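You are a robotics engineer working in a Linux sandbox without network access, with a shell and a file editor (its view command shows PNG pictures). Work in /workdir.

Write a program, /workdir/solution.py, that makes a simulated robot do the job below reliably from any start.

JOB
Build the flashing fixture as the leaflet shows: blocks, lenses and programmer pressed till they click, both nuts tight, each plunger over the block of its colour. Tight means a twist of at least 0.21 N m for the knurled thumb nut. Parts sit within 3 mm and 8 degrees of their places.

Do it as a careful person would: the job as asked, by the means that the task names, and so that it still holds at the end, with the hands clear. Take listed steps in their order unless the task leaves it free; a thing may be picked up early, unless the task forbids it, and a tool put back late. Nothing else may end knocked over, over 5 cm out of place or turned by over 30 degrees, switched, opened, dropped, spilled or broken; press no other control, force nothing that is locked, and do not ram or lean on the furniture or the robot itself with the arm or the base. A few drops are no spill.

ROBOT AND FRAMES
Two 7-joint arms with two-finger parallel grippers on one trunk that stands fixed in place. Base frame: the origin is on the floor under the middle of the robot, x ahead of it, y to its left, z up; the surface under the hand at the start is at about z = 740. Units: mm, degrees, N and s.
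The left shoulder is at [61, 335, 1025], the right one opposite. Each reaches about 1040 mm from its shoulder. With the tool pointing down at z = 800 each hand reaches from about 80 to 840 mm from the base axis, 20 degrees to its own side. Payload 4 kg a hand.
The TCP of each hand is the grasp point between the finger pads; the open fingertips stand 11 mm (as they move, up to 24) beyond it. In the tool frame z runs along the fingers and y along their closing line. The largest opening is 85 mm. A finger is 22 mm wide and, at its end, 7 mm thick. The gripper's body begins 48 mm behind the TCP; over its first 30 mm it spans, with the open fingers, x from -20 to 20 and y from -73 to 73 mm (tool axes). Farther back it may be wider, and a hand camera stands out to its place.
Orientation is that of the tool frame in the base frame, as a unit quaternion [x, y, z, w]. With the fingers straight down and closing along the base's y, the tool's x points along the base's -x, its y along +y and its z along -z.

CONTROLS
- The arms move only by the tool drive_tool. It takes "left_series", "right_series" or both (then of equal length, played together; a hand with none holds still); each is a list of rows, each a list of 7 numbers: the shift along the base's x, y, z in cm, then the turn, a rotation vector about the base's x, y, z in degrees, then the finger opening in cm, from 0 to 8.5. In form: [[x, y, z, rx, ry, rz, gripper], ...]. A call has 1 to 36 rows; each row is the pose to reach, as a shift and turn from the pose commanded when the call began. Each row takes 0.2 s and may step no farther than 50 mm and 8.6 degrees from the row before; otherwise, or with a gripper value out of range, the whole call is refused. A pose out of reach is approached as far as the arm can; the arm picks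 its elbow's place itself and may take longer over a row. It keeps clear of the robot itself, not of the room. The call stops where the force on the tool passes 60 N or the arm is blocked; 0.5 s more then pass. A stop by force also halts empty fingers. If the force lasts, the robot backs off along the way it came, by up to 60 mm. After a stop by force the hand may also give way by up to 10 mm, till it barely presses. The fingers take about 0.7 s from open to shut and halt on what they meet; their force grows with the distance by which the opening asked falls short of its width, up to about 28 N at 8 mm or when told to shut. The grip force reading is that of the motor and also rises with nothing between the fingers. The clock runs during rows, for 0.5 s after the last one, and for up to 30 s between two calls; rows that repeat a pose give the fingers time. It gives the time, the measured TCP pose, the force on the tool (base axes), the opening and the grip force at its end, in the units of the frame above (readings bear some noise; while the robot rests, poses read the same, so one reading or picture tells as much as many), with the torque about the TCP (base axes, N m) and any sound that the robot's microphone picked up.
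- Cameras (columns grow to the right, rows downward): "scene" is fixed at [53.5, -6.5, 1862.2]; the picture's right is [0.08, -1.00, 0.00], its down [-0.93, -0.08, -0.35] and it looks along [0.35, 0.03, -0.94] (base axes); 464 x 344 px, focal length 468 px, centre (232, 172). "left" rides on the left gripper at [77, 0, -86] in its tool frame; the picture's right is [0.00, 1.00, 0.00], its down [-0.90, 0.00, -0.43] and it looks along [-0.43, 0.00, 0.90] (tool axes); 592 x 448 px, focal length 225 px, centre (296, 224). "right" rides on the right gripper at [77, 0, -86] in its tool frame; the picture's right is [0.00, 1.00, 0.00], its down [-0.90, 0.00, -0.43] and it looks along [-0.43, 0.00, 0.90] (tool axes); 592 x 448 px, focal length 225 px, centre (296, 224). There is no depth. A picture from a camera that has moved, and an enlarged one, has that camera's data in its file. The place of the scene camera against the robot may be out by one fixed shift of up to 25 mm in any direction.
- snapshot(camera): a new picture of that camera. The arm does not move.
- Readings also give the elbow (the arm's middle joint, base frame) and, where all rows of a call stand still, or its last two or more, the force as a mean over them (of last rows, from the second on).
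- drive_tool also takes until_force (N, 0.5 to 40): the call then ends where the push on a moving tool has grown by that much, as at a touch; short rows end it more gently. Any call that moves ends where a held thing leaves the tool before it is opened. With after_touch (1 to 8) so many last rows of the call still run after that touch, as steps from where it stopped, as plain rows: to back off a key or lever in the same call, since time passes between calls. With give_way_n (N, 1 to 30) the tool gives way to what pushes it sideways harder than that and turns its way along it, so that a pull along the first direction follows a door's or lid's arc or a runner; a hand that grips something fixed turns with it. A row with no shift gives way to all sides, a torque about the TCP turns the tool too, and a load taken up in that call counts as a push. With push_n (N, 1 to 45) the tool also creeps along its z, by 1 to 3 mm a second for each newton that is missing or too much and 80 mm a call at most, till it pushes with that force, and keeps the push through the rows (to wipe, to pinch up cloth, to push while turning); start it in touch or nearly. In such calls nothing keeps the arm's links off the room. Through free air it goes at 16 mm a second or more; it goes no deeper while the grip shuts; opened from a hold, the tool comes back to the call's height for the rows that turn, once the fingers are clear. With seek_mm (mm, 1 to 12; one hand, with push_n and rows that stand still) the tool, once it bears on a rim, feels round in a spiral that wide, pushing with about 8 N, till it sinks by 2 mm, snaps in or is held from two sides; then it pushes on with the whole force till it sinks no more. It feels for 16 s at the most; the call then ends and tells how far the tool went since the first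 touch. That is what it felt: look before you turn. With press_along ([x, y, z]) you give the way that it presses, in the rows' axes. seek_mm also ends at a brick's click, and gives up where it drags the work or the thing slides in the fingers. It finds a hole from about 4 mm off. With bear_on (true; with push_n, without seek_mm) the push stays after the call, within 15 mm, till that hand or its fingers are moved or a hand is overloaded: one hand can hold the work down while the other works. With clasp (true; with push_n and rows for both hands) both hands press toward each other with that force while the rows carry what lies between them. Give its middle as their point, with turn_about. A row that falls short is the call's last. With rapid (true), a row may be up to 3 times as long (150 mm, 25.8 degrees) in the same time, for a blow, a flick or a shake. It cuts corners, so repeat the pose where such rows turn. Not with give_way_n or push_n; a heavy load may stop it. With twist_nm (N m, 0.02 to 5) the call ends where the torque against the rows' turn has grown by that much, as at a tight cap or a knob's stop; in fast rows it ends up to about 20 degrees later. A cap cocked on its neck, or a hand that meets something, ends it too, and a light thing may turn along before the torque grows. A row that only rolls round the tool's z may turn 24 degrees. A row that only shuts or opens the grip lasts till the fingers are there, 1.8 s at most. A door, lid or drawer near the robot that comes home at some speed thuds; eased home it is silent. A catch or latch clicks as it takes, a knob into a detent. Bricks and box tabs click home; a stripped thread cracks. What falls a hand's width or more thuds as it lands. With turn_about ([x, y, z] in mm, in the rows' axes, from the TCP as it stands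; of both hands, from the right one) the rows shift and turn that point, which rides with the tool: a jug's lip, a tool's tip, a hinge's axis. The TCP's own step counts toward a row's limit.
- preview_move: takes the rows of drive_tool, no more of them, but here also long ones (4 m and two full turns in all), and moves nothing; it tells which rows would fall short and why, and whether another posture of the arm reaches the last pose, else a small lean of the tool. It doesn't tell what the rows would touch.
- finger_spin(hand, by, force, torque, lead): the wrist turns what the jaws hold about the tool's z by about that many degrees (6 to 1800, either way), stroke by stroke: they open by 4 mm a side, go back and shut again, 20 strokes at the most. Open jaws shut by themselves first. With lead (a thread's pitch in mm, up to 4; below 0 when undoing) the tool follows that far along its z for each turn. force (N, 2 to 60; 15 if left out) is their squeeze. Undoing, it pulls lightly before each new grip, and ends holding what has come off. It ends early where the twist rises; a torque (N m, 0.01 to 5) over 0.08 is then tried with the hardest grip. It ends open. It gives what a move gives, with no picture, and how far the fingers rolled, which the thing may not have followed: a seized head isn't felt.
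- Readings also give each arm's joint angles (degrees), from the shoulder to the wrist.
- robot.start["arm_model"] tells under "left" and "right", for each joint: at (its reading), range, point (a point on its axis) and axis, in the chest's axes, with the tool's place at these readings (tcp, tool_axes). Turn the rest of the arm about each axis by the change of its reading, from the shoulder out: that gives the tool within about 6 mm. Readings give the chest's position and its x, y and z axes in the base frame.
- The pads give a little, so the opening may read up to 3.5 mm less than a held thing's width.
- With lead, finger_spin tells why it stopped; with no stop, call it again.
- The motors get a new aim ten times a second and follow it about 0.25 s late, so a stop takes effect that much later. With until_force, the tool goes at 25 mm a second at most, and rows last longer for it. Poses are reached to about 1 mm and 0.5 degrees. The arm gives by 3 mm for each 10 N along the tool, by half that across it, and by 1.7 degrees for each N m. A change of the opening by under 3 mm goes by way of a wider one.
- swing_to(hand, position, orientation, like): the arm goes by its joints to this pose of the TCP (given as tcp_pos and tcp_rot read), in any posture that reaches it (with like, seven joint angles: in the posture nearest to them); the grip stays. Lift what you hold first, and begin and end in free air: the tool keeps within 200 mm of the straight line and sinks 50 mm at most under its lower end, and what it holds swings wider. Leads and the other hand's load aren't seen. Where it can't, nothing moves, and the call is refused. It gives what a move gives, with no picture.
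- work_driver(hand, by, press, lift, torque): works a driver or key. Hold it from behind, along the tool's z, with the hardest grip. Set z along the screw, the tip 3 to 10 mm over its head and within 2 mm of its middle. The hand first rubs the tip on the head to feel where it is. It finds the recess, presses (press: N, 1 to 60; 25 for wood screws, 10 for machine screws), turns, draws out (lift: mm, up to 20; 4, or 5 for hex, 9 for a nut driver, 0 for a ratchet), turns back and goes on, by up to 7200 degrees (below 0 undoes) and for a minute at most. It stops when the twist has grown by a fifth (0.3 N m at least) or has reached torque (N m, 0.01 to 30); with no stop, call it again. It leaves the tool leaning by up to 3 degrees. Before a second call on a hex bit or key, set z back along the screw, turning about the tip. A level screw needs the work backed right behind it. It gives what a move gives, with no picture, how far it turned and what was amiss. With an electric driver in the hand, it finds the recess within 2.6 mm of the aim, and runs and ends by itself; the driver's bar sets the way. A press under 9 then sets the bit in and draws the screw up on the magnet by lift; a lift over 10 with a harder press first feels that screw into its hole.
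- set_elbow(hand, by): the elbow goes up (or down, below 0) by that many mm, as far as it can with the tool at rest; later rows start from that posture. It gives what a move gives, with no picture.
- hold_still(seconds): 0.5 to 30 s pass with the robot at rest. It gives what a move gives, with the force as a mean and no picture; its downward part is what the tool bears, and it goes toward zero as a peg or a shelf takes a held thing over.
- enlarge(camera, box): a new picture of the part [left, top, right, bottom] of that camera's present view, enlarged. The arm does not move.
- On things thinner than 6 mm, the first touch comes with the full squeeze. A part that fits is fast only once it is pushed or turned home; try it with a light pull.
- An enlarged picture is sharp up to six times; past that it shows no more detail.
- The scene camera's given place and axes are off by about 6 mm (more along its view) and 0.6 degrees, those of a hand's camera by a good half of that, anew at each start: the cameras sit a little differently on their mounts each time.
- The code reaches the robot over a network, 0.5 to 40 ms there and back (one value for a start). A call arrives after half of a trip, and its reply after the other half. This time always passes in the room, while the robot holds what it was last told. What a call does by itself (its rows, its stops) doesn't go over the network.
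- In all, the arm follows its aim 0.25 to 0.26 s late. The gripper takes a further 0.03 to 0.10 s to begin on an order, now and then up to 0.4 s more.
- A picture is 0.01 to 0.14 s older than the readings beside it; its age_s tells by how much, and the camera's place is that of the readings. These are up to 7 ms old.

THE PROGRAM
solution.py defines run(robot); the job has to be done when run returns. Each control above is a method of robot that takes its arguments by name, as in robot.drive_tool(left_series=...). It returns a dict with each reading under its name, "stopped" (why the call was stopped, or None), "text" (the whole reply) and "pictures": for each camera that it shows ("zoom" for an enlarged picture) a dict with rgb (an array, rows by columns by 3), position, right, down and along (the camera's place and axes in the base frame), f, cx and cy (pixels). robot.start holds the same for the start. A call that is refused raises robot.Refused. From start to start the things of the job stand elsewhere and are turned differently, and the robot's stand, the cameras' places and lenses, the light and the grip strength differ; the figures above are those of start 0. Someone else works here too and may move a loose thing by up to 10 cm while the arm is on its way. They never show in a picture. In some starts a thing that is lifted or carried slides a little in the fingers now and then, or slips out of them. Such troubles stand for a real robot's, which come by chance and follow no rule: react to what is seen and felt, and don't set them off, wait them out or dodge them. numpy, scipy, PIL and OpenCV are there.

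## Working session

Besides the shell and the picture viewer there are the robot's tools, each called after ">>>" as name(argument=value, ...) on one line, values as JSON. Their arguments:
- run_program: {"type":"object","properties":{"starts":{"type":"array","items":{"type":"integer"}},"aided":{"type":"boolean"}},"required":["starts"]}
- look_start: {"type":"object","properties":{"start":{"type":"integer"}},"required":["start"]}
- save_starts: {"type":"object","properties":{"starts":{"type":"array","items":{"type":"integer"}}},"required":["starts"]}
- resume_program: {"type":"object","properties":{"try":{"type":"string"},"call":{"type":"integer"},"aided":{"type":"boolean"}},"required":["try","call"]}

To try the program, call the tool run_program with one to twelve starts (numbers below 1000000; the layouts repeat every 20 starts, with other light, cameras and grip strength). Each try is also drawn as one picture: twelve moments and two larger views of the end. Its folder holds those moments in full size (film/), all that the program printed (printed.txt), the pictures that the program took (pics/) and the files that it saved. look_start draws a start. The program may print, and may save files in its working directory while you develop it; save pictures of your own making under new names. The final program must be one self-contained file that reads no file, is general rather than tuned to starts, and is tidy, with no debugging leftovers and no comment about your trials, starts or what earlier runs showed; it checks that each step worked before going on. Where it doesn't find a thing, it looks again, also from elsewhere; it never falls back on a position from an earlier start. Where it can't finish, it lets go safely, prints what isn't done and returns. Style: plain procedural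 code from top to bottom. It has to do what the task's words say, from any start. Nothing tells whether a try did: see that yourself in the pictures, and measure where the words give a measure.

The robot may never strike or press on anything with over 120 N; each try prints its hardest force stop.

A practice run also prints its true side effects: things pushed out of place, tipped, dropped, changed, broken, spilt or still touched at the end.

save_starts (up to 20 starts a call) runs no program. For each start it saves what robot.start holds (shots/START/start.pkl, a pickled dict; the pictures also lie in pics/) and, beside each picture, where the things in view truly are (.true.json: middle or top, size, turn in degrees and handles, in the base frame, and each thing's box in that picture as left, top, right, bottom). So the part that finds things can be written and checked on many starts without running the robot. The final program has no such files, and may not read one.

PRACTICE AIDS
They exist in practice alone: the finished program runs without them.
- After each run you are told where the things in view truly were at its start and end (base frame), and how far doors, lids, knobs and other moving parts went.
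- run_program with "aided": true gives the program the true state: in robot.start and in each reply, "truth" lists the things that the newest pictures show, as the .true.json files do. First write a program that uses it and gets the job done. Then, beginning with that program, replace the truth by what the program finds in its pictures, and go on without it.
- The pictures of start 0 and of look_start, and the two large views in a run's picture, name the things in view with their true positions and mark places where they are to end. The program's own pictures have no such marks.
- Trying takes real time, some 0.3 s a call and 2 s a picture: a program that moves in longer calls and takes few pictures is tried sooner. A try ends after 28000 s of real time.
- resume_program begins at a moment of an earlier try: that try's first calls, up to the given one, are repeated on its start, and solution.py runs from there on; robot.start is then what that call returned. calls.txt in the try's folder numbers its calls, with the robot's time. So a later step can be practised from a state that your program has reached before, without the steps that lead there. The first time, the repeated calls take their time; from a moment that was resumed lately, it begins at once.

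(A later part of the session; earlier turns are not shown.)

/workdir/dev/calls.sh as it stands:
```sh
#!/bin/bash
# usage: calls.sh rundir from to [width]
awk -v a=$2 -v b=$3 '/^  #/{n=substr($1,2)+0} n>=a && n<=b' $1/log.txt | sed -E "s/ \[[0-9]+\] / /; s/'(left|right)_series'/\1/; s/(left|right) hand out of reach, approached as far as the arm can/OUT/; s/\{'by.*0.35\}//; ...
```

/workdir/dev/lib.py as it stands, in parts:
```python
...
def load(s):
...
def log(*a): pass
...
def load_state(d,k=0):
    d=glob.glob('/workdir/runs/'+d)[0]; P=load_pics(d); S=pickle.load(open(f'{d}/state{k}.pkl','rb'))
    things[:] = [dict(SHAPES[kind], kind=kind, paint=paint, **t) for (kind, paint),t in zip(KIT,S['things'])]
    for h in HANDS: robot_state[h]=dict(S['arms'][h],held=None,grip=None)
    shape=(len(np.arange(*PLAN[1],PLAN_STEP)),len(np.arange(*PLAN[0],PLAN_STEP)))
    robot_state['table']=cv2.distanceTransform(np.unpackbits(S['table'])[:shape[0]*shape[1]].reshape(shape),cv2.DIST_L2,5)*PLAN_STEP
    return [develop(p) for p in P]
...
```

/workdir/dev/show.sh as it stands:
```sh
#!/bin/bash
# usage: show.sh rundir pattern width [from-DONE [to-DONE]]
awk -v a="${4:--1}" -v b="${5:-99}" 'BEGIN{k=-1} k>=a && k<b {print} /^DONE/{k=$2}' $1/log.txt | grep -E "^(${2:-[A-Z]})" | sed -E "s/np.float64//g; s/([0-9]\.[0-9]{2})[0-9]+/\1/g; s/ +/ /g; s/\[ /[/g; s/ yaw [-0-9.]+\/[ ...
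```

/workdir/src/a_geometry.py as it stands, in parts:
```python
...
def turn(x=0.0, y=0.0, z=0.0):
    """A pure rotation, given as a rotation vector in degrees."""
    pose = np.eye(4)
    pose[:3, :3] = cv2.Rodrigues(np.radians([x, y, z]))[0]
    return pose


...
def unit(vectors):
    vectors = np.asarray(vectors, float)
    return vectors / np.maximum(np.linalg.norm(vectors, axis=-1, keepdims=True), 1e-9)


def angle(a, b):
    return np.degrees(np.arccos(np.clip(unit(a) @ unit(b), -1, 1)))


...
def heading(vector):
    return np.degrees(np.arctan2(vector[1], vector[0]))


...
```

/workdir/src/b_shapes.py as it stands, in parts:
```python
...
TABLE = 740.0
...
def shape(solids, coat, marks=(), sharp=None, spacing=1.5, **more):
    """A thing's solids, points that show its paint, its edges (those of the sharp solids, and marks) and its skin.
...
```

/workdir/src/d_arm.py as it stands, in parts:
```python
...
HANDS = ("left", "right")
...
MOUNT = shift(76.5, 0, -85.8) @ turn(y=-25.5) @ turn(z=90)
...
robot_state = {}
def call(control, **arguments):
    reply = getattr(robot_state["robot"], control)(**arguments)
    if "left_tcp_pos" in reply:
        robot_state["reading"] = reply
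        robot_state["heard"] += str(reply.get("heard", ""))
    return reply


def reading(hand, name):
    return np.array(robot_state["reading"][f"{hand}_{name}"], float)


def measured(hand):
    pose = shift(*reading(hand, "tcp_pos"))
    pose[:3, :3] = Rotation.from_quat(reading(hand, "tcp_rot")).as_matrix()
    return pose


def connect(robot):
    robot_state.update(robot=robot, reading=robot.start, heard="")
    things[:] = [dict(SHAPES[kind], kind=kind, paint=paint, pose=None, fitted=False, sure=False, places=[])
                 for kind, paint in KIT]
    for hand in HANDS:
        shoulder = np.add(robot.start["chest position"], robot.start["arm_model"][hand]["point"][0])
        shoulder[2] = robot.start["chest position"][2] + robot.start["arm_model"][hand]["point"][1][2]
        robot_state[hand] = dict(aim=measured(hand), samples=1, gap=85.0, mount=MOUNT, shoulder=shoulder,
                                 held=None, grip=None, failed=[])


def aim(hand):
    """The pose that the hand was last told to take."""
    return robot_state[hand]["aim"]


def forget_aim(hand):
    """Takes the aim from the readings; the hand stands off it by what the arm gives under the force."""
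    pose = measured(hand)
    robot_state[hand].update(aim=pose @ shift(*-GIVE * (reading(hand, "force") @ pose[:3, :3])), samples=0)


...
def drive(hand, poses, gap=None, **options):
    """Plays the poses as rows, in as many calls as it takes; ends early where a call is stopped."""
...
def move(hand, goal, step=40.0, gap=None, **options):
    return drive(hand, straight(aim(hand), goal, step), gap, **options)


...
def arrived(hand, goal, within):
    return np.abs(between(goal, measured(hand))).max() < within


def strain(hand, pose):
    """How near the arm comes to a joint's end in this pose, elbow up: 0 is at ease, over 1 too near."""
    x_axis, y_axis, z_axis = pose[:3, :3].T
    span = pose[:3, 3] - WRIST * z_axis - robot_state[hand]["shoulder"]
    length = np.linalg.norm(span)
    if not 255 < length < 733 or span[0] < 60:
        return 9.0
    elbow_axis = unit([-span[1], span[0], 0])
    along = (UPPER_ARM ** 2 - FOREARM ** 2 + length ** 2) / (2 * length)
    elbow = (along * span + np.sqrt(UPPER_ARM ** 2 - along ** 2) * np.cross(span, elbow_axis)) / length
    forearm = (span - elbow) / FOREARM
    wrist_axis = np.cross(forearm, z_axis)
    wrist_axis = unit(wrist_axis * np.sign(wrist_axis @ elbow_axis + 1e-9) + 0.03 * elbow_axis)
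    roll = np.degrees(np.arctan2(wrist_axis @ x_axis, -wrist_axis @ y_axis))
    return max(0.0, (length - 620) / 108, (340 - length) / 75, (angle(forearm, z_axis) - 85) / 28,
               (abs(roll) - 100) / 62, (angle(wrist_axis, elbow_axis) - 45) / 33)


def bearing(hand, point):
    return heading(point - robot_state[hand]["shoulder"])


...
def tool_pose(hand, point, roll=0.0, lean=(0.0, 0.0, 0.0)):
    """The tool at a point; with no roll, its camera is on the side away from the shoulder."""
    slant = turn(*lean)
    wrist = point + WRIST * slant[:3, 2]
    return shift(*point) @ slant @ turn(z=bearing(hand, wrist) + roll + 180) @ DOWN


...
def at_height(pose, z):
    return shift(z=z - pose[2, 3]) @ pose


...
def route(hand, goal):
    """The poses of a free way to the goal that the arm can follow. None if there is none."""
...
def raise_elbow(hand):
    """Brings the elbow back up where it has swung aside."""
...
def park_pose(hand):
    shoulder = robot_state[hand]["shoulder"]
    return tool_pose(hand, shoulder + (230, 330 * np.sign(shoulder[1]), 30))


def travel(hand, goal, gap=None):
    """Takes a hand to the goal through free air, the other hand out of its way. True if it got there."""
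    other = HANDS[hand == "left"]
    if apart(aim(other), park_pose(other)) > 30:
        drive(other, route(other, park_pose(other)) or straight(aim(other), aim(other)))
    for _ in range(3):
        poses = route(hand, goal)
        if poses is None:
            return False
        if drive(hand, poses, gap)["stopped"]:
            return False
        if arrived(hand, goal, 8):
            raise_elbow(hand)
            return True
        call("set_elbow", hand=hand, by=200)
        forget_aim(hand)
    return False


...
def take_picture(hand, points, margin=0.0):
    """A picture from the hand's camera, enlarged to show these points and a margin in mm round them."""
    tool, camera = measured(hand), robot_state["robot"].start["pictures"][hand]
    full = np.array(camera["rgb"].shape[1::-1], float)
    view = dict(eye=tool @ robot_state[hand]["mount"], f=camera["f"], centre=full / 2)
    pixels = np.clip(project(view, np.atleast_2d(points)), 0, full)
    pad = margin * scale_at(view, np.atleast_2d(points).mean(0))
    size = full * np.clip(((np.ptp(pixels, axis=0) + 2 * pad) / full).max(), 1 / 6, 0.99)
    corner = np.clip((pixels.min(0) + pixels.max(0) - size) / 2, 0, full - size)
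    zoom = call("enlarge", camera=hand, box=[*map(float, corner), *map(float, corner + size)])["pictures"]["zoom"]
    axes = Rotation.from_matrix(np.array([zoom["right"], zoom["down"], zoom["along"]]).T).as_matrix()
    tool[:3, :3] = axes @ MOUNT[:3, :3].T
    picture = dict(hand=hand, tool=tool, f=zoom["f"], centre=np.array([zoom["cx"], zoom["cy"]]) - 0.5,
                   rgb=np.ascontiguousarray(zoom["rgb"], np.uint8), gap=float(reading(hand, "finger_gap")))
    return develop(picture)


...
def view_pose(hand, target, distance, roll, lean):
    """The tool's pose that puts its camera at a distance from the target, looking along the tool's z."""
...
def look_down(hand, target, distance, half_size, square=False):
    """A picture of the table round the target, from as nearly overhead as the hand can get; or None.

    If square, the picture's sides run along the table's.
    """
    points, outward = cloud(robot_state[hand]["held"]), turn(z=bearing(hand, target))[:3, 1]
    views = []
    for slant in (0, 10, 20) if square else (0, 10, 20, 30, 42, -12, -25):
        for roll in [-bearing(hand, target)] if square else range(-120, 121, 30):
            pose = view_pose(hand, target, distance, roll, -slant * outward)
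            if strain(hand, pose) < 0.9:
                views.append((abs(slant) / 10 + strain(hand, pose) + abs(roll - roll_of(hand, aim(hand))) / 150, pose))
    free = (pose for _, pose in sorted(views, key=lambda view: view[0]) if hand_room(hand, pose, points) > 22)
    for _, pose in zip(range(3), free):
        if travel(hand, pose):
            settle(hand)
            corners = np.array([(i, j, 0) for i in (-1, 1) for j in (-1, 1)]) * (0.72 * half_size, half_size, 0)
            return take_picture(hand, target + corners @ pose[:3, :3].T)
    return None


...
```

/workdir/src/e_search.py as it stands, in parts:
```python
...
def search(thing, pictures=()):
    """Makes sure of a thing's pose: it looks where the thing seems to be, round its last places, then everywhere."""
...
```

```bash
cd /workdir; grep -E "^SPIN" runs/015_start107/log.txt runs/015_start110/log.txt runs/015_start105/log.txt| cut -c1-330 | sed -E "s/ +/ /g"; grep -E "^  #(474|551) " runs/015_start107/log.txt runs/015_start110/log.txt | grep finge | cut -c1-600; python3 - <<'E'
import pickle
S=pickle.load(open('/workdir/shots/0/start.pkl','rb')) if __import__('os').path.exists('/workdir/shots/0/start.pkl') else None
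if S:
    print(S.keys()); print(S['arm_model']['right']['range'], S['arm_model']['right']['at'])
    import numpy as np
    print(np.round(S['arm_model']['right']['point'],1), np.round(S['arm_model']['right']['axis'],2))
E
```

```text
runs/015_start107/log.txt:SPIN [ -0.88 -0.06 4.2 1.02 0.4 -149.65] 870.0 None None
runs/015_start107/log.txt:SPIN [ -1.88 0.14 -1.1 -0.46 -0.21 -150.57] 870.0 None None
runs/015_start107/log.txt:SPIN [ -1.38 0.64 0.7 0.25 0.14 -53.8 ] 506.0 the twist at the wrist rose to the torque asked for None
runs/015_start110/log.txt:SPIN [ 2.33 0.68 4.6 0.34 0.44 140.01] 940.0 None None
runs/015_start110/log.txt:SPIN [ 2.53 -0.62 1.7 -0.96 0.24 132.36] 880.0 None None
runs/015_start110/log.txt:SPIN [ 2.23 -0.52 -1.3 0.45 -0.27 -36.14] 378.0 the twist at the wrist rose to the torque asked for None
runs/015_start105/log.txt:SPIN [ 0.26 0.09 4.53 -0.63 0.48 150.12] 930.0 None None
runs/015_start105/log.txt:SPIN [ -0.14 0.69 2.03 -0.39 0.9 140.27] 700.0 None None
runs/015_start105/log.txt:SPIN [ 0.26 0.19 1.83 0.01 0.55 140.17] 700.0 None None
runs/015_start105/log.txt:SPIN [ 0.56 1.09 1.73 -0.16 -0.56 -110.55] 409.0 None None
runs/015_start105/log.txt:SPIN [ 0.46 -0.31 4.03 -0.36 0.13 150.63] 930.0 None None
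runs/015_start105/log.txt:SPIN [ -0.04 0.19 5.83 -0.74 0.49 140.42] 580.0 None None
runs/015_start105/log.txt:SPIN [ -0.44 0.19 11.73 1.37 -0.26 -136.93] 411.0 the grip shut on nothing None
runs/015_start107/log.txt:  #474 941.8 [1405] finge {'by': 1800, 'lead': 1.25, 'torque': 0.35} [639.7, 195.5, 866.1] F[-1.0, 0.0, -0.1] g44.5/0.0 j[-142, -62, -111, 66, -56, 84, 88] fingers rolled: 506.0 strokes: 7
runs/015_start110/log.txt:  #551 1080.9 [1564] finge {'by': 1800, 'lead': 1.25, 'torque': 0.35} [489.4, 245.2, 862.6] F[0.3, -0.3, 0.4] g44.7/0.1 j[-10, 34, -30, 103, 22, 49, 12] fingers rolled: 378.0 strokes: 5
dict_keys(['stopped', 'text', 'clock', 'left_tcp_pos', 'left_tcp_rot', 'left_force', 'left_torque', 'left_finger_gap', 'left_grip_force', 'left_joint angles', 'left_elbow', 'right_tcp_pos', 'right_tcp_rot', 'right_force', 'right_torque', 'right_finger_gap', 'right_grip_force', 'right_joint angles', 'right_elbow', 'chest position', 'chest axes', 'pictures', 'arm_model'])
[[-175.0, 175.0], [-126.0, 126.0], [-175.0, 175.0], [2.0, 145.0], [-175.0, 175.0], [-117.0, 117.0], [-175.0, 175.0]] [7.23, 30.31, 47.55, 77.37, -22.1, 81.75, -140.52]
[[  60.  -330.  -128.4]
 [  60.7 -335.3    0. ]
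 [ 166.8 -328.3  181.6]
 [ 275.6 -310.1  360.9]
 [ 438.4 -436.4  328.6]
 [ 519.5 -502.9  313.3]
 [ 519.6 -502.8  145.9]] [[ 0.    0.    1.  ]
 [-0.13  0.99  0.  ]
 [-0.5  -0.06 -0.86]
 [ 0.55  0.75 -0.37]
 [-0.76  0.63  0.14]
 [ 0.64  0.77  0.  ]
 [ 0.    0.    1.  ]]
```

```bash
cd /workdir; cp solution.py dev/last_solution.py; sed -n 392,396p runs/015_start103/calls.txt; cat > solution.py <<'E'
import numpy as np, time
def run(robot):
    T0=time.time()
    def show(tag,r):
        print(tag, r['clock'], round(time.time()-T0), r['right_tcp_pos'], 'F',r['right_force'],'T',r['right_torque'][2], 'g',r['right_finger_gap'],r['right_grip_force'], 'j',[round(a) for a in r['right_joint angles']], (r['stopped'] or '')[:70], r.get('heard',''), 'OUT' if 'out of reach' in r['text'] else '')
        return r
    def roll(deg,gap,step=23.5,lead=0,pre=[],post=[],**k):
        n=int(np.ceil(abs(deg)/step))
        rows=[[0,0,0,0,0,0,g] for g in pre]+[[0,0,-lead*deg*i/n/3600,0,0,-deg*i/n,gap] for i in range(1,n+1)]
        rows+=[rows[-1][:6]+[g] for g in post]
        return robot.drive_tool(right_series=rows,**k)
    r=show('start',robot.start)
    total=0
    for k in range(12):
        j=r['right_joint angles'][6]
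        r=show('fwd',roll(140-j,2.4,lead=1.25,twist_nm=0.12))
        total+=r['right_joint angles'][6]-j
        if r['stopped']: break
        j=r['right_joint angles'][6]
        r=show('back',roll(-140-j,3.9,pre=[3.9],post=[2.4]))
    print('total',total)
    r=show('hold',robot.hold_still(seconds=0.5))
    j=r['right_joint angles'][6]
    r=show('back',roll(-100-j,3.9,pre=[3.9],post=[0]))
    for k in range(3):
        r=show('slow',roll(60,0,step=2,twist_nm=0.3))
        r=show('hold',robot.hold_still(seconds=0.5))
        if abs(r['right_torque'][2])>0.25: break
    for k in range(14):
        r=show('step',roll(6,0,step=2))
E
```

```text
392 671.8 s drive_tool
393 672.5 s drive_tool
394 673.4 s drive_tool
395 735.5 s finger_spin
396 737.9 s drive_tool
```

>>> resume_program(try="015_start103", call=394)

```text
start 103: the program ran to its end; ended at 726 s after 46 calls; force stops 0; side effects: fx nut is still touched; picture: runs/016_start103/film.png
truly, at the start (base frame, mm): blue fixture base middle [490.0, 30.0, 798.0], turned -90.0 degrees; brown nest plate middle [455.0, 387.0, 760.0], turned 0.0 degrees; silver bridge bar middle [455.0, 317.0, 761.0], turned 0.0 degrees; short brass bush middle [300.0, 125.0, 748.0], turned -8.0 degrees; long black sleeve middle [608.0, 193.0, 760.0], turned 162.0 degrees; short brass bush middle [600.0, 135.0, 748.0], turned -133.0 degrees; long black sleeve middle [466.0, 500.0, 760.0], turned -127.0 degrees; white nest ring middle [351.0, 72.0, 748.0], turned 89.0 degrees; red plunger middle [649.0, -214.0, 748.0], turned 144.0 degrees; white nest ring middle [496.0, -341.0, 752.0], turned -71.0 degrees; yellow plunger middle [607.0, 67.0, 748.0], turned 151.0 degrees; white nest ring middle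 [318.0, -60.0, 748.0], turned -11.0 degrees; blue plunger middle [386.0, 7.0, 748.0], turned -84.0 degrees; knurled thumb nut middle [392.0, -473.0, 747.0], turned 20.0 degrees; knurled thumb nut middle [362.0, -416.0, 747.0], turned -15.0 degrees; red probe block middle [623.0, -443.0, 752.0], turned 166.0 degrees
truly, at the end (base frame, mm): blue fixture base middle [489.0, 30.0, 798.0], turned -90.0 degrees; brown nest plate middle [489.0, 30.0, 784.0], turned -89.0 degrees; silver bridge bar middle [490.0, 30.0, 833.0], turned -89.0 degrees; short brass bush middle [488.0, 146.0, 772.0], turned 26.0 degrees; long black sleeve middle [490.0, -84.0, 808.0], turned 122.0 degrees; short brass bush middle [490.0, -84.0, 772.0], turned -166.0 degrees; long black sleeve middle [488.0, 146.0, 808.0], turned -167.0 degrees; white nest ring middle [488.0, 30.0, 789.0], turned 85.0 degrees; red plunger middle [649.0, -214.0, 748.0], turned 144.0 degrees; white nest ring middle [488.0, 93.0, 789.0], turned -27.0 degrees; yellow plunger middle [607.0, 67.0, 748.0], turned 151.0 degrees; white nest ring middle [489.0, -32.0, 789.0], turned -2.0 degrees; blue plunger middle [386.0, 7.0, 748.0], turned -84.0 degrees; knurled thumb nut middle [488.0, 145.0, 852.0], turned -148.0 degrees; knurled thumb nut middle [362.0, -416.0, 747.0], turned -15.0 degrees; red probe block middle [488.0, 92.0, 777.0], turned -90.0 degrees
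0.2, 0.5] T -0.02 g 38.6 0.1 j [73, 80, 104, 56, -90, 107, -175]   
back 707.2 84 [488.8, 144.9, 871.5] F [0.8, -0.6, 0.6] T 0.0 g 38.6 0.0 j [73, 80, 104, 56, -90, 107, -175]   OUT
slow 708.1 87 [487.9, 144.3, 871.5] F [2.0, 3.2, 1.2] T 0.02 g 29.9 38.5 j [73, 81, 106, 56, -91, 108, -176]   OUT
hold 709.2 91 [487.9, 144.3, 871.5] F [1.9, 3.8, 1.5] T 0.04 g 29.9 38.4 j [73, 81, 106, 56, -91, 108, -176]   
slow 710.1 94 [487.9, 144.3, 871.5] F [1.0, 3.2, 1.4] T 0.03 g 29.9 38.9 j [73, 79, 103, 56, -88, 106, -175]   OUT
hold 711.1 97 [487.9, 144.3, 871.6] F [2.3, 2.7, 1.4] T -0.01 g 29.9 38.8 j [73, 79, 103, 56, -88, 106, -176]   
slow 712.0 100 [487.8, 144.2, 871.5] F [1.8, 4.2, 1.3] T 0.0 g 29.9 39.1 j [73, 79, 103, 57, -88, 106, -176]   OUT
hold 713.0 104 [487.8, 144.2, 871.5] F [2.9, 6.1, 1.7] T 0.01 g 29.9 38.3 j [73, 79, 103, 57, -88, 106, -176]   
step 714.0 106 [487.8, 144.2, 871.5] F [1.5, 4.9, 2.0] T -0.01 g 29.9 38.9 j [73, 79, 103, 57, -88, 106, -176]   OUT
step 714.9 110 [487.7, 144.2, 871.5] F [4.9, 7.9, 0.3] T -0.03 g 29.9 39.1 j [73, 80, 104, 57, -90, 107, -176]   OUT
step 715.8 113 [487.7, 144.2, 871.5] F [3.9, 6.7, 1.6] T -0.03 g 29.9 39.0 j [73, 80, 104, 57, -90, 107, -176]   OUT
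step 716.8 116 [487.6, 144.2, 871.5] F [6.0, 6.1, -0.3] T -0.04 g 29.9 38.4 j [74, 80, 104, 58, -89, 106, -176]   OUT
step 717.7 119 [487.4, 144.1, 871.5] F [6.0, 6.0, 0.5] T -0.03 g 29.9 39.1 j [74, 80, 104, 58, -89, 106, -176]   OUT
step 718.6 122 [486.5, 144.0, 871.5] F [6.8, 6.4, -0.2] T -0.04 g 29.2 38.6 j [74, 80, 104, 58, -89, 106, -175]   OUT
step 719.5 124 [486.5, 144.0, 871.5] F [6.9, 6.4, -0.5] T 0.0 g 29.2 38.8 j [74, 80, 104, 58, -89, 106, -175]   OUT
step 720.5 126 [486.4, 143.9, 871.5] F [8.3, 7.4, 1.1] T -0.01 g 29.2 38.3 j [74, 80, 104, 58, -89, 106, -175]   OUT
step 721.4 129 [486.4, 143.9, 871.5] F [8.0, 5.8, 1.8] T -0.01 g 29.2 38.8 j [74, 80, 104, 58, -89, 106, -175]   OUT
step 722.3 132 [485.9, 143.9, 871.6] F [7.8, 6.2, 1.4] T 0.05 g 29.2 38.9 j [74, 80, 104, 59, -89, 106, -176]   OUT
step 723.2 135 [484.9, 143.9, 871.4] F [8.3, 6.8, 1.8] T 0.0 g 29.2 38.5 j [74, 80, 104, 59, -89, 106, -176]   OUT
step 724.1 137 [484.9, 143.9, 871.4] F [8.7, 5.9, 1.5] T -0.02 g 29.2 38.5 j [74, 80, 104, 59, -89, 106, -176]   OUT
step 725.1 140 [484.0, 143.9, 871.4] F [8.1, 5.6, 1.7] T -0.02 g 29.2 38.4 j [75, 80, 104, 60, -89, 106, -175]   OUT
step 726.0 142 [484.0, 143.9, 871.4] F [8.5, 6.9, 2.4] T 0.02 g 29.2 39.0 j [75, 80, 104, 60, -89, 106, -175]   OUT
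```

```bash
cd /workdir; head -8 runs/016_start103/printed.txt | cut -c1-170; grep -E "^  #(39[4-6]) " runs/015_start103/log.txt | cut -c1-200; python3 - <<'E'
import pickle, numpy as np
S=pickle.load(open('/workdir/shots/0/start.pkl','rb'))
print(np.round(S['arm_model']['right']['tool_axes'],2), S['arm_model']['right']['tcp'], S['right_tcp_rot'])
E
```

```text
start 673.4 0 [489.7, 144.8, 873.5] F [0.2, -0.1, 1.1] T -0.03 g 29.7 38.8 j [47, 54, -2, 53, 2, 74, 6]   
fwd 676.0 9 [490.1, 144.7, 872.5] F [-1.3, 2.5, 1.8] T -0.05 g 29.3 18.6 j [68, 62, 59, 55, -49, 84, -102]   
back 678.4 14 [490.7, 144.4, 871.9] F [2.5, 0.6, -0.1] T 0.01 g 29.7 18.9 j [60, 56, 32, 54, -27, 77, -74]   
fwd 682.1 30 [489.0, 145.0, 871.7] F [1.4, 2.3, 0.3] T -0.02 g 29.7 18.4 j [72, 80, 104, 56, -90, 107, -175]   OUT
back 683.2 31 [488.9, 144.7, 870.6] F [-0.4, -0.3, 0.1] T 0.01 g 39.2 0.1 j [73, 80, 104, 56, -90, 107, -175]   OUT
fwd 684.4 34 [488.8, 144.8, 870.7] F [0.3, 0.6, 0.1] T -0.02 g 29.5 19.2 j [73, 80, 104, 56, -90, 107, -175]   OUT
back 685.6 36 [488.8, 144.8, 870.8] F [0.5, -1.0, -0.9] T -0.01 g 38.7 0.1 j [73, 80, 104, 56, -90, 107, -175]   OUT
fwd 686.3 38 [488.9, 144.8, 870.9] F [-0.3, -0.4, 0.1] T 0.0 g 29.7 19.5 j [73, 80, 104, 56, -90, 107, -175]   OUT
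  #394 673.4 [933] drive {'right_series': 2, 'until_force': 8} [489.6, 145.0, 873.1] F[0.2, -0.5, 0.7] g29.9/38.9 j[47, 54, -2, 53, 2, 74, 6]
  #395 735.5 [1039] finge {'by': 1800, 'lead': 1.25, 'torque': 0.35} [490.0, 145.2, 870.8] F[-0.4, 0.5, -0.2] g44.2/0.1 j[59, 55, 29, 54, -25, 76, -160] fingers rolled: 900.0 strokes: 6
  #396 737.9 [1042] drive {'right_series': 22} [489.8, 143.8, 870.2] F[0.2, 0.3, -0.1] g43.9/0.0 j[73, 77, 97, 55, -83, 103, -176] right hand out of reach, approached as far as the arm can: row 5 (row
[[-1. -0.  0.]
 [-0.  1.  0.]
 [ 0.  0. -1.]] [519.6, -502.8, 3.8] [0.0, 1.0, 0.0, 0.0]
```

```bash
cd /workdir; cat > solution.py <<'E'
import numpy as np, time
def run(robot):
    T0=time.time(); at=[6.0]
    def show(tag,r):
        print(tag, r['clock'], round(time.time()-T0), *r['right_tcp_pos'], 'F',*r['right_force'],'T',r['right_torque'][2], 'g',r['right_finger_gap'],r['right_grip_force'], 'j',*[round(a) for a in r['right_joint angles'][1::2]+r['right_joint angles'][6:]], (r['stopped'] or '')[:70], r.get('heard',''), 'OUT' if 'out of reach' in r['text'] else '')
        return r
    def roll(to,gap,step=23.5,lead=0,pre=[],post=[],**k):
        deg=to-at[0]
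        n=int(np.ceil(abs(deg)/step))
        rows=[[0,0,0,0,0,0,g] for g in pre]+[[0,0,lead*deg*i/n/3600,0,0,deg*i/n,gap] for i in range(1,n+1)]
        rows+=[rows[-1][:6]+[g] for g in post]
        at[0]=to
        return robot.drive_tool(right_series=rows,**k)
    r=robot.start
    for k in range(12):
        r=show('fwd',roll(-125,2.4,lead=1.25,twist_nm=0.12))
        if r['stopped']: break
        r=show('back',roll(125,3.9,pre=[3.9],post=[2.4]))
    r=show('hold',robot.hold_still(seconds=0.5))
    at[0]=0
    r=show('back',roll(40,3.9,pre=[3.9],post=[0]))
    for k in range(3):
        r=show('slow',roll(at[0]-60,0,step=2,twist_nm=0.3))
        r=show('hold',robot.hold_still(seconds=0.5))
        if abs(r['right_torque'][2])>0.25: break
    for k in range(8):
        r=show('step',roll(at[0]-8,0,step=2))
E
```

```text
(no output)
```

>>> resume_program(try="015_start103", call=394)

```text
start 103: the program ran to its end; ended at 789 s after 35 calls; force stops 0; side effects: fx nut is still touched; picture: runs/017_start103/film.png
truly, at the start (base frame, mm): blue fixture base middle [490.0, 30.0, 798.0], turned -90.0 degrees; brown nest plate middle [455.0, 387.0, 760.0], turned 0.0 degrees; silver bridge bar middle [455.0, 317.0, 761.0], turned 0.0 degrees; short brass bush middle [300.0, 125.0, 748.0], turned -8.0 degrees; long black sleeve middle [608.0, 193.0, 760.0], turned 162.0 degrees; short brass bush middle [600.0, 135.0, 748.0], turned -133.0 degrees; long black sleeve middle [466.0, 500.0, 760.0], turned -127.0 degrees; white nest ring middle [351.0, 72.0, 748.0], turned 89.0 degrees; red plunger middle [649.0, -214.0, 748.0], turned 144.0 degrees; white nest ring middle [496.0, -341.0, 752.0], turned -71.0 degrees; yellow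 plunger middle [607.0, 67.0, 748.0], turned 151.0 degrees; white nest ring middle [318.0, -60.0, 748.0], turned -11.0 degrees; blue plunger middle [386.0, 7.0, 748.0], turned -84.0 degrees; knurled thumb nut middle [392.0, -473.0, 747.0], turned 20.0 degrees; knurled thumb nut middle [362.0, -416.0, 747.0], turned -15.0 degrees; red probe block middle [623.0, -443.0, 752.0], turned 166.0 degrees
truly, at the end (base frame, mm): blue fixture base middle [490.0, 30.0, 798.0], turned -90.0 degrees; brown nest plate middle [490.0, 30.0, 784.0], turned -90.0 degrees; silver bridge bar middle [490.0, 30.0, 833.0], turned -90.0 degrees; short brass bush middle [490.0, 146.0, 772.0], turned 25.0 degrees; long black sleeve middle [490.0, -85.0, 808.0], turned 122.0 degrees; long black sleeve middle [490.0, 146.0, 808.0], turned -167.0 degrees; white nest ring middle [489.0, 30.0, 789.0], turned 84.0 degrees; red plunger middle [649.0, -214.0, 748.0], turned 144.0 degrees; white nest ring middle [490.0, 93.0, 789.0], turned -27.0 degrees; yellow plunger middle [607.0, 67.0, 748.0], turned 151.0 degrees; white nest ring middle [490.0, -32.0, 789.0], turned -3.0 degrees; blue plunger middle [386.0, 7.0, 748.0], turned -84.0 degrees; knurled thumb nut middle [490.0, 145.0, 845.0], turned 59.0 degrees; knurled thumb nut middle [362.0, -416.0, 747.0], turned -15.0 degrees; red probe block middle [490.0, 92.0, 777.0], turned -90.0 degrees; yellow probe block middle [490.0, 30.0, 777.0], turned 90.0 degrees
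61 55 83 -100   
back 721.8 107 490.6 145.0 869.9 F 2.6 2.6 0.2 T -0.04 g 30.1 19.6 j 65 52 83 103   
fwd 726.1 121 490.2 144.1 868.9 F -0.7 -3.0 -0.9 T 0.0 g 28.9 16.5 j 62 55 84 -100   
back 732.3 129 490.8 145.2 868.8 F -0.3 -0.5 1.9 T 0.05 g 30.1 21.2 j 64 52 83 104   
fwd 736.5 144 490.2 143.9 867.4 F 2.7 0.8 1.9 T -0.03 g 29.2 19.3 j 61 55 82 -101   
back 742.5 152 489.5 145.2 866.0 F 0.4 1.2 0.1 T -0.01 g 30.0 18.3 j 64 53 82 104   
fwd 747.5 169 490.1 144.8 864.4 F 0.8 3.2 -3.8 T -0.03 g 29.6 18.3 j 63 55 84 -99   
back 753.3 177 490.3 144.9 867.8 F 0.7 1.8 -0.5 T 0.03 g 30.0 20.8 j 64 52 82 103   
fwd 757.5 190 490.0 145.8 866.8 F 0.5 2.9 1.7 T 0.02 g 30.0 20.5 j 61 55 82 -101   
back 763.2 197 489.6 145.4 866.5 F 0.4 3.3 -1.0 T -0.02 g 28.8 16.7 j 64 53 81 103   
fwd 765.0 203 490.1 144.3 866.0 F 0.0 -3.0 0.4 T -0.11 g 28.8 17.8 j 54 54 72 47 stopped in row 5 (right hand): the torque grew by the amount asked; th  
hold 766.1 206 490.1 144.3 866.0 F -0.2 -3.2 0.3 T -0.02 g 28.8 17.3 j 54 54 72 48   
back 768.3 210 489.9 145.6 866.3 F -2.0 -1.4 -0.2 T 0.08 g 29.9 39.1 j 57 53 74 76   
slow 772.5 223 490.1 145.6 866.3 F 0.5 0.7 0.2 T -0.1 g 29.1 38.8 j 56 53 74 57 stopped in row 11 (right hand): the torque grew by the amount asked; t  
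hold 773.5 227 490.1 145.6 866.3 F 0.7 -0.6 0.9 T 0.02 g 29.1 38.4 j 56 53 74 57   
slow 774.5 230 490.0 145.9 866.3 F 0.0 0.1 0.4 T -0.14 g 28.8 38.6 j 56 53 74 56 stopped in row 3 (right hand): the torque grew by the amount asked; th  
hold 775.5 233 490.0 145.8 866.3 F -1.1 -0.5 1.2 T -0.06 g 28.8 39.4 j 56 53 74 56   
slow 776.4 235 490.1 145.5 866.3 F -0.9 0.2 0.6 T -0.12 g 28.8 38.8 j 56 53 74 55 stopped in row 2 (right hand): the torque grew by the amount asked; th  
hold 777.4 238 490.1 145.5 866.3 F -0.5 -1.4 1.1 T -0.07 g 28.8 38.6 j 56 53 74 56   
step 778.7 242 490.1 146.0 866.2 F -3.4 -1.4 0.4 T 0.41 g 29.1 38.8 j 56 53 74 49   
step 780.8 246 490.2 146.0 866.1 F -0.9 -1.5 5.0 T 0.3 g 29.8 38.4 j 56 53 73 42   
step 782.1 250 490.1 145.9 865.9 F 2.2 0.0 1.3 T 0.25 g 29.9 38.6 j 55 54 72 34   
step 783.4 252 490.3 146.2 865.8 F 2.5 -0.6 2.9 T 0.05 g 29.8 38.9 j 55 54 72 27   
step 784.8 256 490.3 145.8 865.5 F 1.6 -0.5 2.0 T 0.37 g 29.4 38.7 j 55 54 72 20   
step 786.1 259 490.2 145.6 865.1 F 1.8 -2.1 2.7 T 0.41 g 29.7 38.7 j 55 54 72 13   
step 787.4 262 489.8 144.8 865.0 F 2.0 -0.1 2.1 T 0.21 g 29.7 38.6 j 54 55 71 5   
step 788.7 265 489.9 145.3 864.8 F 3.8 -1.3 0.9 T -0.01 g 29.1 38.4 j 54 54 71 -3
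```

```bash
cd /workdir
cat dev/e6.py; python3 - <<'E'
import re,glob,numpy as np
for d in sorted(glob.glob('/workdir/runs/015_*')):
    F={'left':[], 'right':[]}; ex={}
    for l in open(d+'/log.txt'):
        m=re.search(r"(left|right)_series.*\} \[(.*?)\] F.* g([\d.]+)/([\d.]+) j\[(.*?)\]",l)
        if m:
            h=m[1]; p=eval('['+m[2]+']'); j=eval('['+m[5]+']')
            if 15<float(m[3])<31 and float(m[4])>20: F[h].append(float(m[4]))
            if abs(j[2])<2 and j[1]>0 and abs(j[4])<3: ex[h]=(round(np.degrees(np.arctan2(p[1]-(335 if h=='left' else -335),p[0]-61))),j[0])
    print(d[-3:],{h:np.median(v).round(1) if v else None for h,v in F.items()},ex, 'slips',sum('left the tool' in l for l in open(d+'/log.txt')))
E
```

```text
exec(open('/workdir/dev/lib.py').read())
from multiprocessing import Pool
cv2.setNumThreads(1)
def one(run):
    P=load_state(run)[:20]; t0=time.time(); S=[p for p in P if p['f']<450]
    for t in things: t['pose']=None
    for h in HANDS: robot_state[h]['mount']=MOUNT
    for p in P: develop(p)
    base=things[0]; find_large(base,S,.3); sc=base['score']
    calibrate(base,P)
    sup=[support(base,base['pose'],p) for p in P]
    for k in ("rack tray", "rail tray", "plate", "bar", "leaflet"): find_large(thing_of(k),S,.15)
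    print(run,round(sc,2),base['pose'][:2,3],[between(MOUNT,robot_state[h]['mount']) for h in HANDS],'\n   ',np.array([a for a,b in sup if b>.3]),np.array([t['score'] for t in things[1:6]]),[round(t['pose'][2,3],1) for t in things[4:6]],round(time.time()-t0),flush=True)
with Pool(2) as p: p.map(one,[os.path.basename(d) for d in sorted(glob.glob('runs/'+sys.argv[1]))],1)
100 {'left': np.float64(33.8), 'right': np.float64(33.8)} {'left': (-27, 27), 'right': (51, 50)} slips 0
103 {'left': np.float64(38.8), 'right': np.float64(38.9)} {'left': (-23, 21), 'right': (47, 46)} slips 0
104 {'left': np.float64(36.8), 'right': np.float64(36.8)} {'left': (55, -56), 'right': (21, 20)} slips 0
105 {'left': np.float64(24.8), 'right': np.float64(24.8)} {'left': (-12, 12), 'right': (-5, -7)} slips 1
107 {'left': np.float64(30.8), 'right': np.float64(30.8)} {} slips 0
110 {'left': np.float64(33.8), 'right': np.float64(33.8)} {'left': (55, -56)} slips 0
117 {'left': np.float64(38.8), 'right': np.float64(38.8)} {} slips 0
118 {'left': np.float64(21.8), 'right': np.float64(21.8)} {'right': (49, 49), 'left': (-28, 26)} slips 0
```

```bash
cd /workdir; cp -r src dev/src_old2; python3 - <<'E'
import re
p='src/d_arm.py'; s=open(p).read()
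s=s.replace('''        robot_state[hand] = dict(aim=measured(hand), samples=1, gap=85.0, mount=MOUNT, shoulder=shoulder,
                                 held=None, grip=None, failed=[])
''','''        camera = robot.start["pictures"][hand]
        robot_state[hand] = dict(aim=measured(hand), samples=1, gap=85.0, mount=MOUNT, shoulder=shoulder,
                                 lens=(camera["f"], np.array(camera["rgb"].shape[1::-1], float)),
                                 held=None, grip=None, failed=[])
''')
s=s.replace('''    tool, camera = measured(hand), robot_state["robot"].start["pictures"][hand]
    full = np.array(camera["rgb"].shape[1::-1], float)
    view = dict(eye=tool @ robot_state[hand]["mount"], f=camera["f"], centre=full / 2)
''','''    tool, (focal_length, full) = measured(hand), robot_state[hand]["lens"]
    view = dict(eye=tool @ robot_state[hand]["mount"], f=focal_length, centre=full / 2)
''')
s=s.replace('''    return max(0.0, (length - 620) / 108, (340 - length) / 75, (angle(forearm, z_axis) - 85) / 28,
               (abs(roll) - 100) / 62, (angle(wrist_axis, elbow_axis) - 45) / 33)
''','''    stoop = heading((elbow[2], elbow[:2] @ unit(span[:2])))
    return max(0.0, (length - 620) / 108, (340 - length) / 75, (22 - stoop) / 17, (angle(forearm, z_axis) - 85) / 28,
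               (abs(roll) - 100) / 62, (angle(wrist_axis, elbow_axis) - 45) / 33)
''')
s=re.sub(r'def reachable\(hand, poses\):.*?\n\n\n','',s,flags=re.S)
s=s.replace('''    return tool_pose(hand, shoulder + (230, 330 * np.sign(shoulder[1]), 30))
''','''    return tool_pose(hand, shoulder + (260, 390 * np.sign(shoulder[1]), 50))


def ease_posture(hand):
    """Gives an arm that fell short its usual posture again; if its shoulder has turned over, high above the table."""
    joints, park = reading(hand, "joint angles"), park_pose(hand)
    if joints[1] > 0 and abs(joints[0]) < 130:
        call("set_elbow", hand=hand, by=200)
    elif not move(hand, at_height(aim(hand), TABLE + 360))["stopped"]:
        call("swing_to", hand=hand, position=park[:3, 3].tolist(), like=[-56, 23, 0, 75, 0, 80, 0],
             orientation=Rotation.from_matrix(park[:3, :3]).as_quat().tolist())
    forget_aim(hand)
''')
s=s.replace('''        poses = route(hand, goal)
        if poses is None:
            return False
        if drive(hand, poses, gap)["stopped"]:
            return False
        if arrived(hand, goal, 8):
            raise_elbow(hand)
            return True
        call("set_elbow", hand=hand, by=200)
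        forget_aim(hand)
    return False
''','''        poses = route(hand, goal)
        if poses is None or drive(hand, poses, gap)["stopped"]:
            log("TRAVEL", hand, poses is None, aim(hand)[:3, 3], goal[:3, 3]) #DEV
            return False
        if arrived(hand, goal, 8):
            raise_elbow(hand)
            return True
        log("SHORT", hand, reading(hand, "joint angles"), goal[:3, 3]) #DEV
        ease_posture(hand)
    return False
''')
s=s.replace('''    for slant in (0, 10, 20) if square else (0, 10, 20, 30, 42, -12, -25):
''','''    for slant in (0, 10, 20, -8, -16, -25) if square else (0, 10, 20, 30, 42, -8, -16, -25):
''')
s=s.replace('''            if strain(hand, pose) < 0.9:
                views''','''            if strain(hand, pose) < 0.85:
                views''')
open(p,'w').write(s)
E
export OMP_NUM_THREADS=1 OPENBLAS_NUM_THREADS=1; python3 - <<'E'
exec(open('/workdir/dev/lib.py').read())
P=load_state('015_start103',0)
for hand,side in zip(HANDS,(1,-1)):
  for off in (0,40,70):
    out=[]
    for x, y in ((360, 450), (360, 150), (620, 150), (620, 450), (860, 450), (860, 150)):
        target=np.array([x-off,side*(y+off),TABLE]); outward=turn(z=bearing(hand, target))[:3, 1]
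        v=[(abs(s)/10+strain(hand,p),s,round(strain(hand,p),2)) for s in (0,10,20,-8,-16,-25) for p in [view_pose(hand,target,440,-bearing(hand,target),-s*outward)] if strain(hand,p)<.85]
        out.append(min(v)[1:] if v else None)
    print(hand,off,[o and (o[0],float(o[1])) for o in out])
  print(strain(hand,park_pose(hand)),bearing(hand,park_pose(hand)[:3,3]))
E
```

```text
left 0 [(-16, 0.56), (-8, 0.79), (0, 0.24), (0, 0.18), (20, 0.0), (20, 0.0)]
left 40 [(-16, 0.53), (-16, 0.51), (0, 0.09), (0, 0.1), (10, 0.62), (10, 0.59)]
left 70 [(-16, 0.51), (-16, 0.82), (0, 0.37), (0, 0.16), (10, 0.45), (10, 0.31)]
0.01635157254244474 56.309932474020215
right 0 [(-16, 0.56), (-8, 0.79), (0, 0.24), (0, 0.18), (20, 0.0), (20, 0.0)]
right 40 [(-16, 0.53), (-16, 0.51), (0, 0.09), (0, 0.1), (10, 0.62), (10, 0.59)]
right 70 [(-16, 0.52), (-16, 0.82), (0, 0.37), (0, 0.16), (10, 0.45), (10, 0.31)]
0.01635157254244474 -56.309932474020215
```

```bash
cd /workdir; bash dev/show.sh runs/015_start117 "[A-Z]" 190 1 | head -24; bash dev/calls.sh runs/015_start117 90 104 170; cat dev/v1.py | head -20
```

```text
JOB yellow block click right 2.0 0.0 [0. 0. 31.88 -0. -180. -0. ]
PICK yellow block [-0.01 -0.96 -0. -0. 0. 1.45] 0.99 None
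GRIP yellow block [-0.29 0.18 -0.02 -0. -0.03 -0. ] 0.86
HAND yellow block [0. -0.02 -0.09] 0.81 None
HAND yellow block [-0. -0.02 -0.06] 0.83 None
INSPECT yellow block 2 ((0.87), (0.00), None)
SEARCH yellow block True
JOB yellow block click right 2.2 0.0 [0. 0. 31.88 -0. -180. -0. ]
PICK yellow block [-0.5 -0.18 -0.01 -0. 0. -0.13] 0.99 None
GRIP yellow block [-0.61 0.04 0. -0.01 -0.01 0.01] 0.82
HAND yellow block [0. 0.09 -0.08] 0.76 None
INSPECT yellow block 2 ((0.93), (0.00), None)
SEARCH yellow block True
JOB yellow block click right 2.6 0.0 [0. 0. 31.88 -0. -180. -0. ]
PICK yellow block [0.16 0.23 -0. 0. -0. -0.19] 0.99 None
GRIP yellow block [-1. 0.19 -0. 0. -0.01 -0. ] 0.78
HAND yellow block [-0. -0.04 -0.02] 0.65 None
INSPECT yellow block 2 ((0.98), (179.99), None)
SEARCH yellow block True
JOB yellow block rest right 2.7 0.0 [2.47 0. 15.41 0. -45. 0. ]
PICK yellow block [-0.34 0.34 0.05 0. -0. 0.36] 0.79 None
GRIP yellow block [0.24 -0.49 0.26 0.02 0.02 -0.02] 0.96
HAND yellow block [-0. 0.02 0.05] 0.93 None
INSPECT yellow block 2 ((0.88), (90.93), None)
 #90 180.9 drive {left: 29} [290.6 661.0 1054.5] F[0.3 0.0 0.4] g30.8/0.1
 #91 186.1 drive {right: 23} [396.4 -270.4 841.0] F[0.7 -0.1 0.6] g40.3/0.0
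 #92 188.1 set_e {'by': 200} [397.4 -270.2 840.7] F[-0.1 -1.3 -0.7] g40.3/0.2 OUT: row 1
 pic 26 (call 94)
PICK yellow block [-0.01 -0.96 -0. -0. 0. 1.45] 0.99 None
 #95 192.3 drive {right: 13 uf: 6} [394.2 -273.9 776.1] F[0.7 0.7 -0.1] g40.3/0.0
 #96 193.6 drive {right: 2} [394.6 -274.9 776.2] F[-1.5 0.7 -0.9] g23.8/38.6
 pic 27 (call 98)
GRIP yellow block [-0.29 0.18 -0.02 -0. -0.03 -0. ] 0.86
 #99 196.0 drive {right: 4} [394.7 -275.4 839.9] F[0.0 0.9 0.0] g23.8/38.8
 #100 199.1 drive {right: 15} [467.6 -35.8 880.2] F[-0.9 -0.5 0.5] g23.8/38.3 OUT: row 10 (row 10: joint 1 at its end (1 is at the shoulder); short by 32.0 mm and 6.0 deg
 #101 200.0 set_e {'by': 200} [467.5 -36.3 880.5] F[-0.4 -0.1 -0.1] g23.8/38.7 OUT: row 1
 #102 200.8 drive {right: 6} [468.6 -35.5 880.1] F[-0.1 0.7 -0.6] g23.8/39.0 OUT: row 1 (row 1: joint 1 at its end (1 is at the shoulder); short by 34.0 mm and 6.0 degree
 #103 201.6 set_e {'by': 200} [468.7 -35.6 880.3] F[-0.5 -0.9 -0.5] g23.8/39.0 OUT: row 1
 #104 202.3 drive {right: 6} [469.4 -34.3 880.6] F[-0.1 -0.3 -1.0] g23.8/38.9 OUT: row 1 (row 1: joint 1 at its end (1 is at the shoulder); short by 32.0 mm and 6.0 degre
exec(open('/workdir/dev/lib.py').read())
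ims=[]
for a in sys.argv[1:]:
    d,ids=a.split(':'); P=load_run(glob.glob(f'runs/{d}')[0])
    for i in ids.split(','):
        p=P[int(i)-1]; restore(p); robot_state[p['hand']]['mount']=p['mount']
        items=[(things[p['held']],p['tool']@p['grip'])] if p['held'] is not None else [(t,t['pose']) for t in things if t['pose'] is not None and len(showing([p],t,t['pose']))]
        ims.append(overlay(p,items,1))
mont(ims,3,'a.png',(444,336))
```

```bash
cd /workdir; export OMP_NUM_THREADS=1; grep -n -E "^INSPECT|^  pic" runs/015_start117/log.txt | sed -n 26,48p | cut -c1-60 | tr '\n' ' '
```

```text
85:  pic 26 (call 94) 89:  pic 27 (call 98) 100:  pic 28 (call 109) 105:  pic 29 (call 114) 113:  pic 30 (call 122) 115:  pic 31 (call 125) 116:INSPECT yellow block 2 (np.float64(0.8709995563939901),  121:  pic 32 (call 129) 125:  pic 33 (call 133) 138:  pic 34 (call 146) 145:  pic 35 (call 153) 148:  pic 36 (call 157) 149:INSPECT yellow block 2 (np.float64(0.9398466119763369),  154:  pic 37 (call 161) 158:  pic 38 (call 165) 169:  pic 39 (call 176) 177:  pic 40 (call 184) 179:  pic 41 (call 187) 180:INSPECT yellow block 2 (np.float64(0.9885317210909662),  185:  pic 42 (call 191) 189:  pic 43 (call 195) 194:  pic 44 (call 200) 201:  pic 45 (call 207) 
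```

```bash
cd /workdir; export OMP_NUM_THREADS=1; python3 dev/v1.py 015_start117:39,40,41,42,43,45
```

```text
(no output)
```

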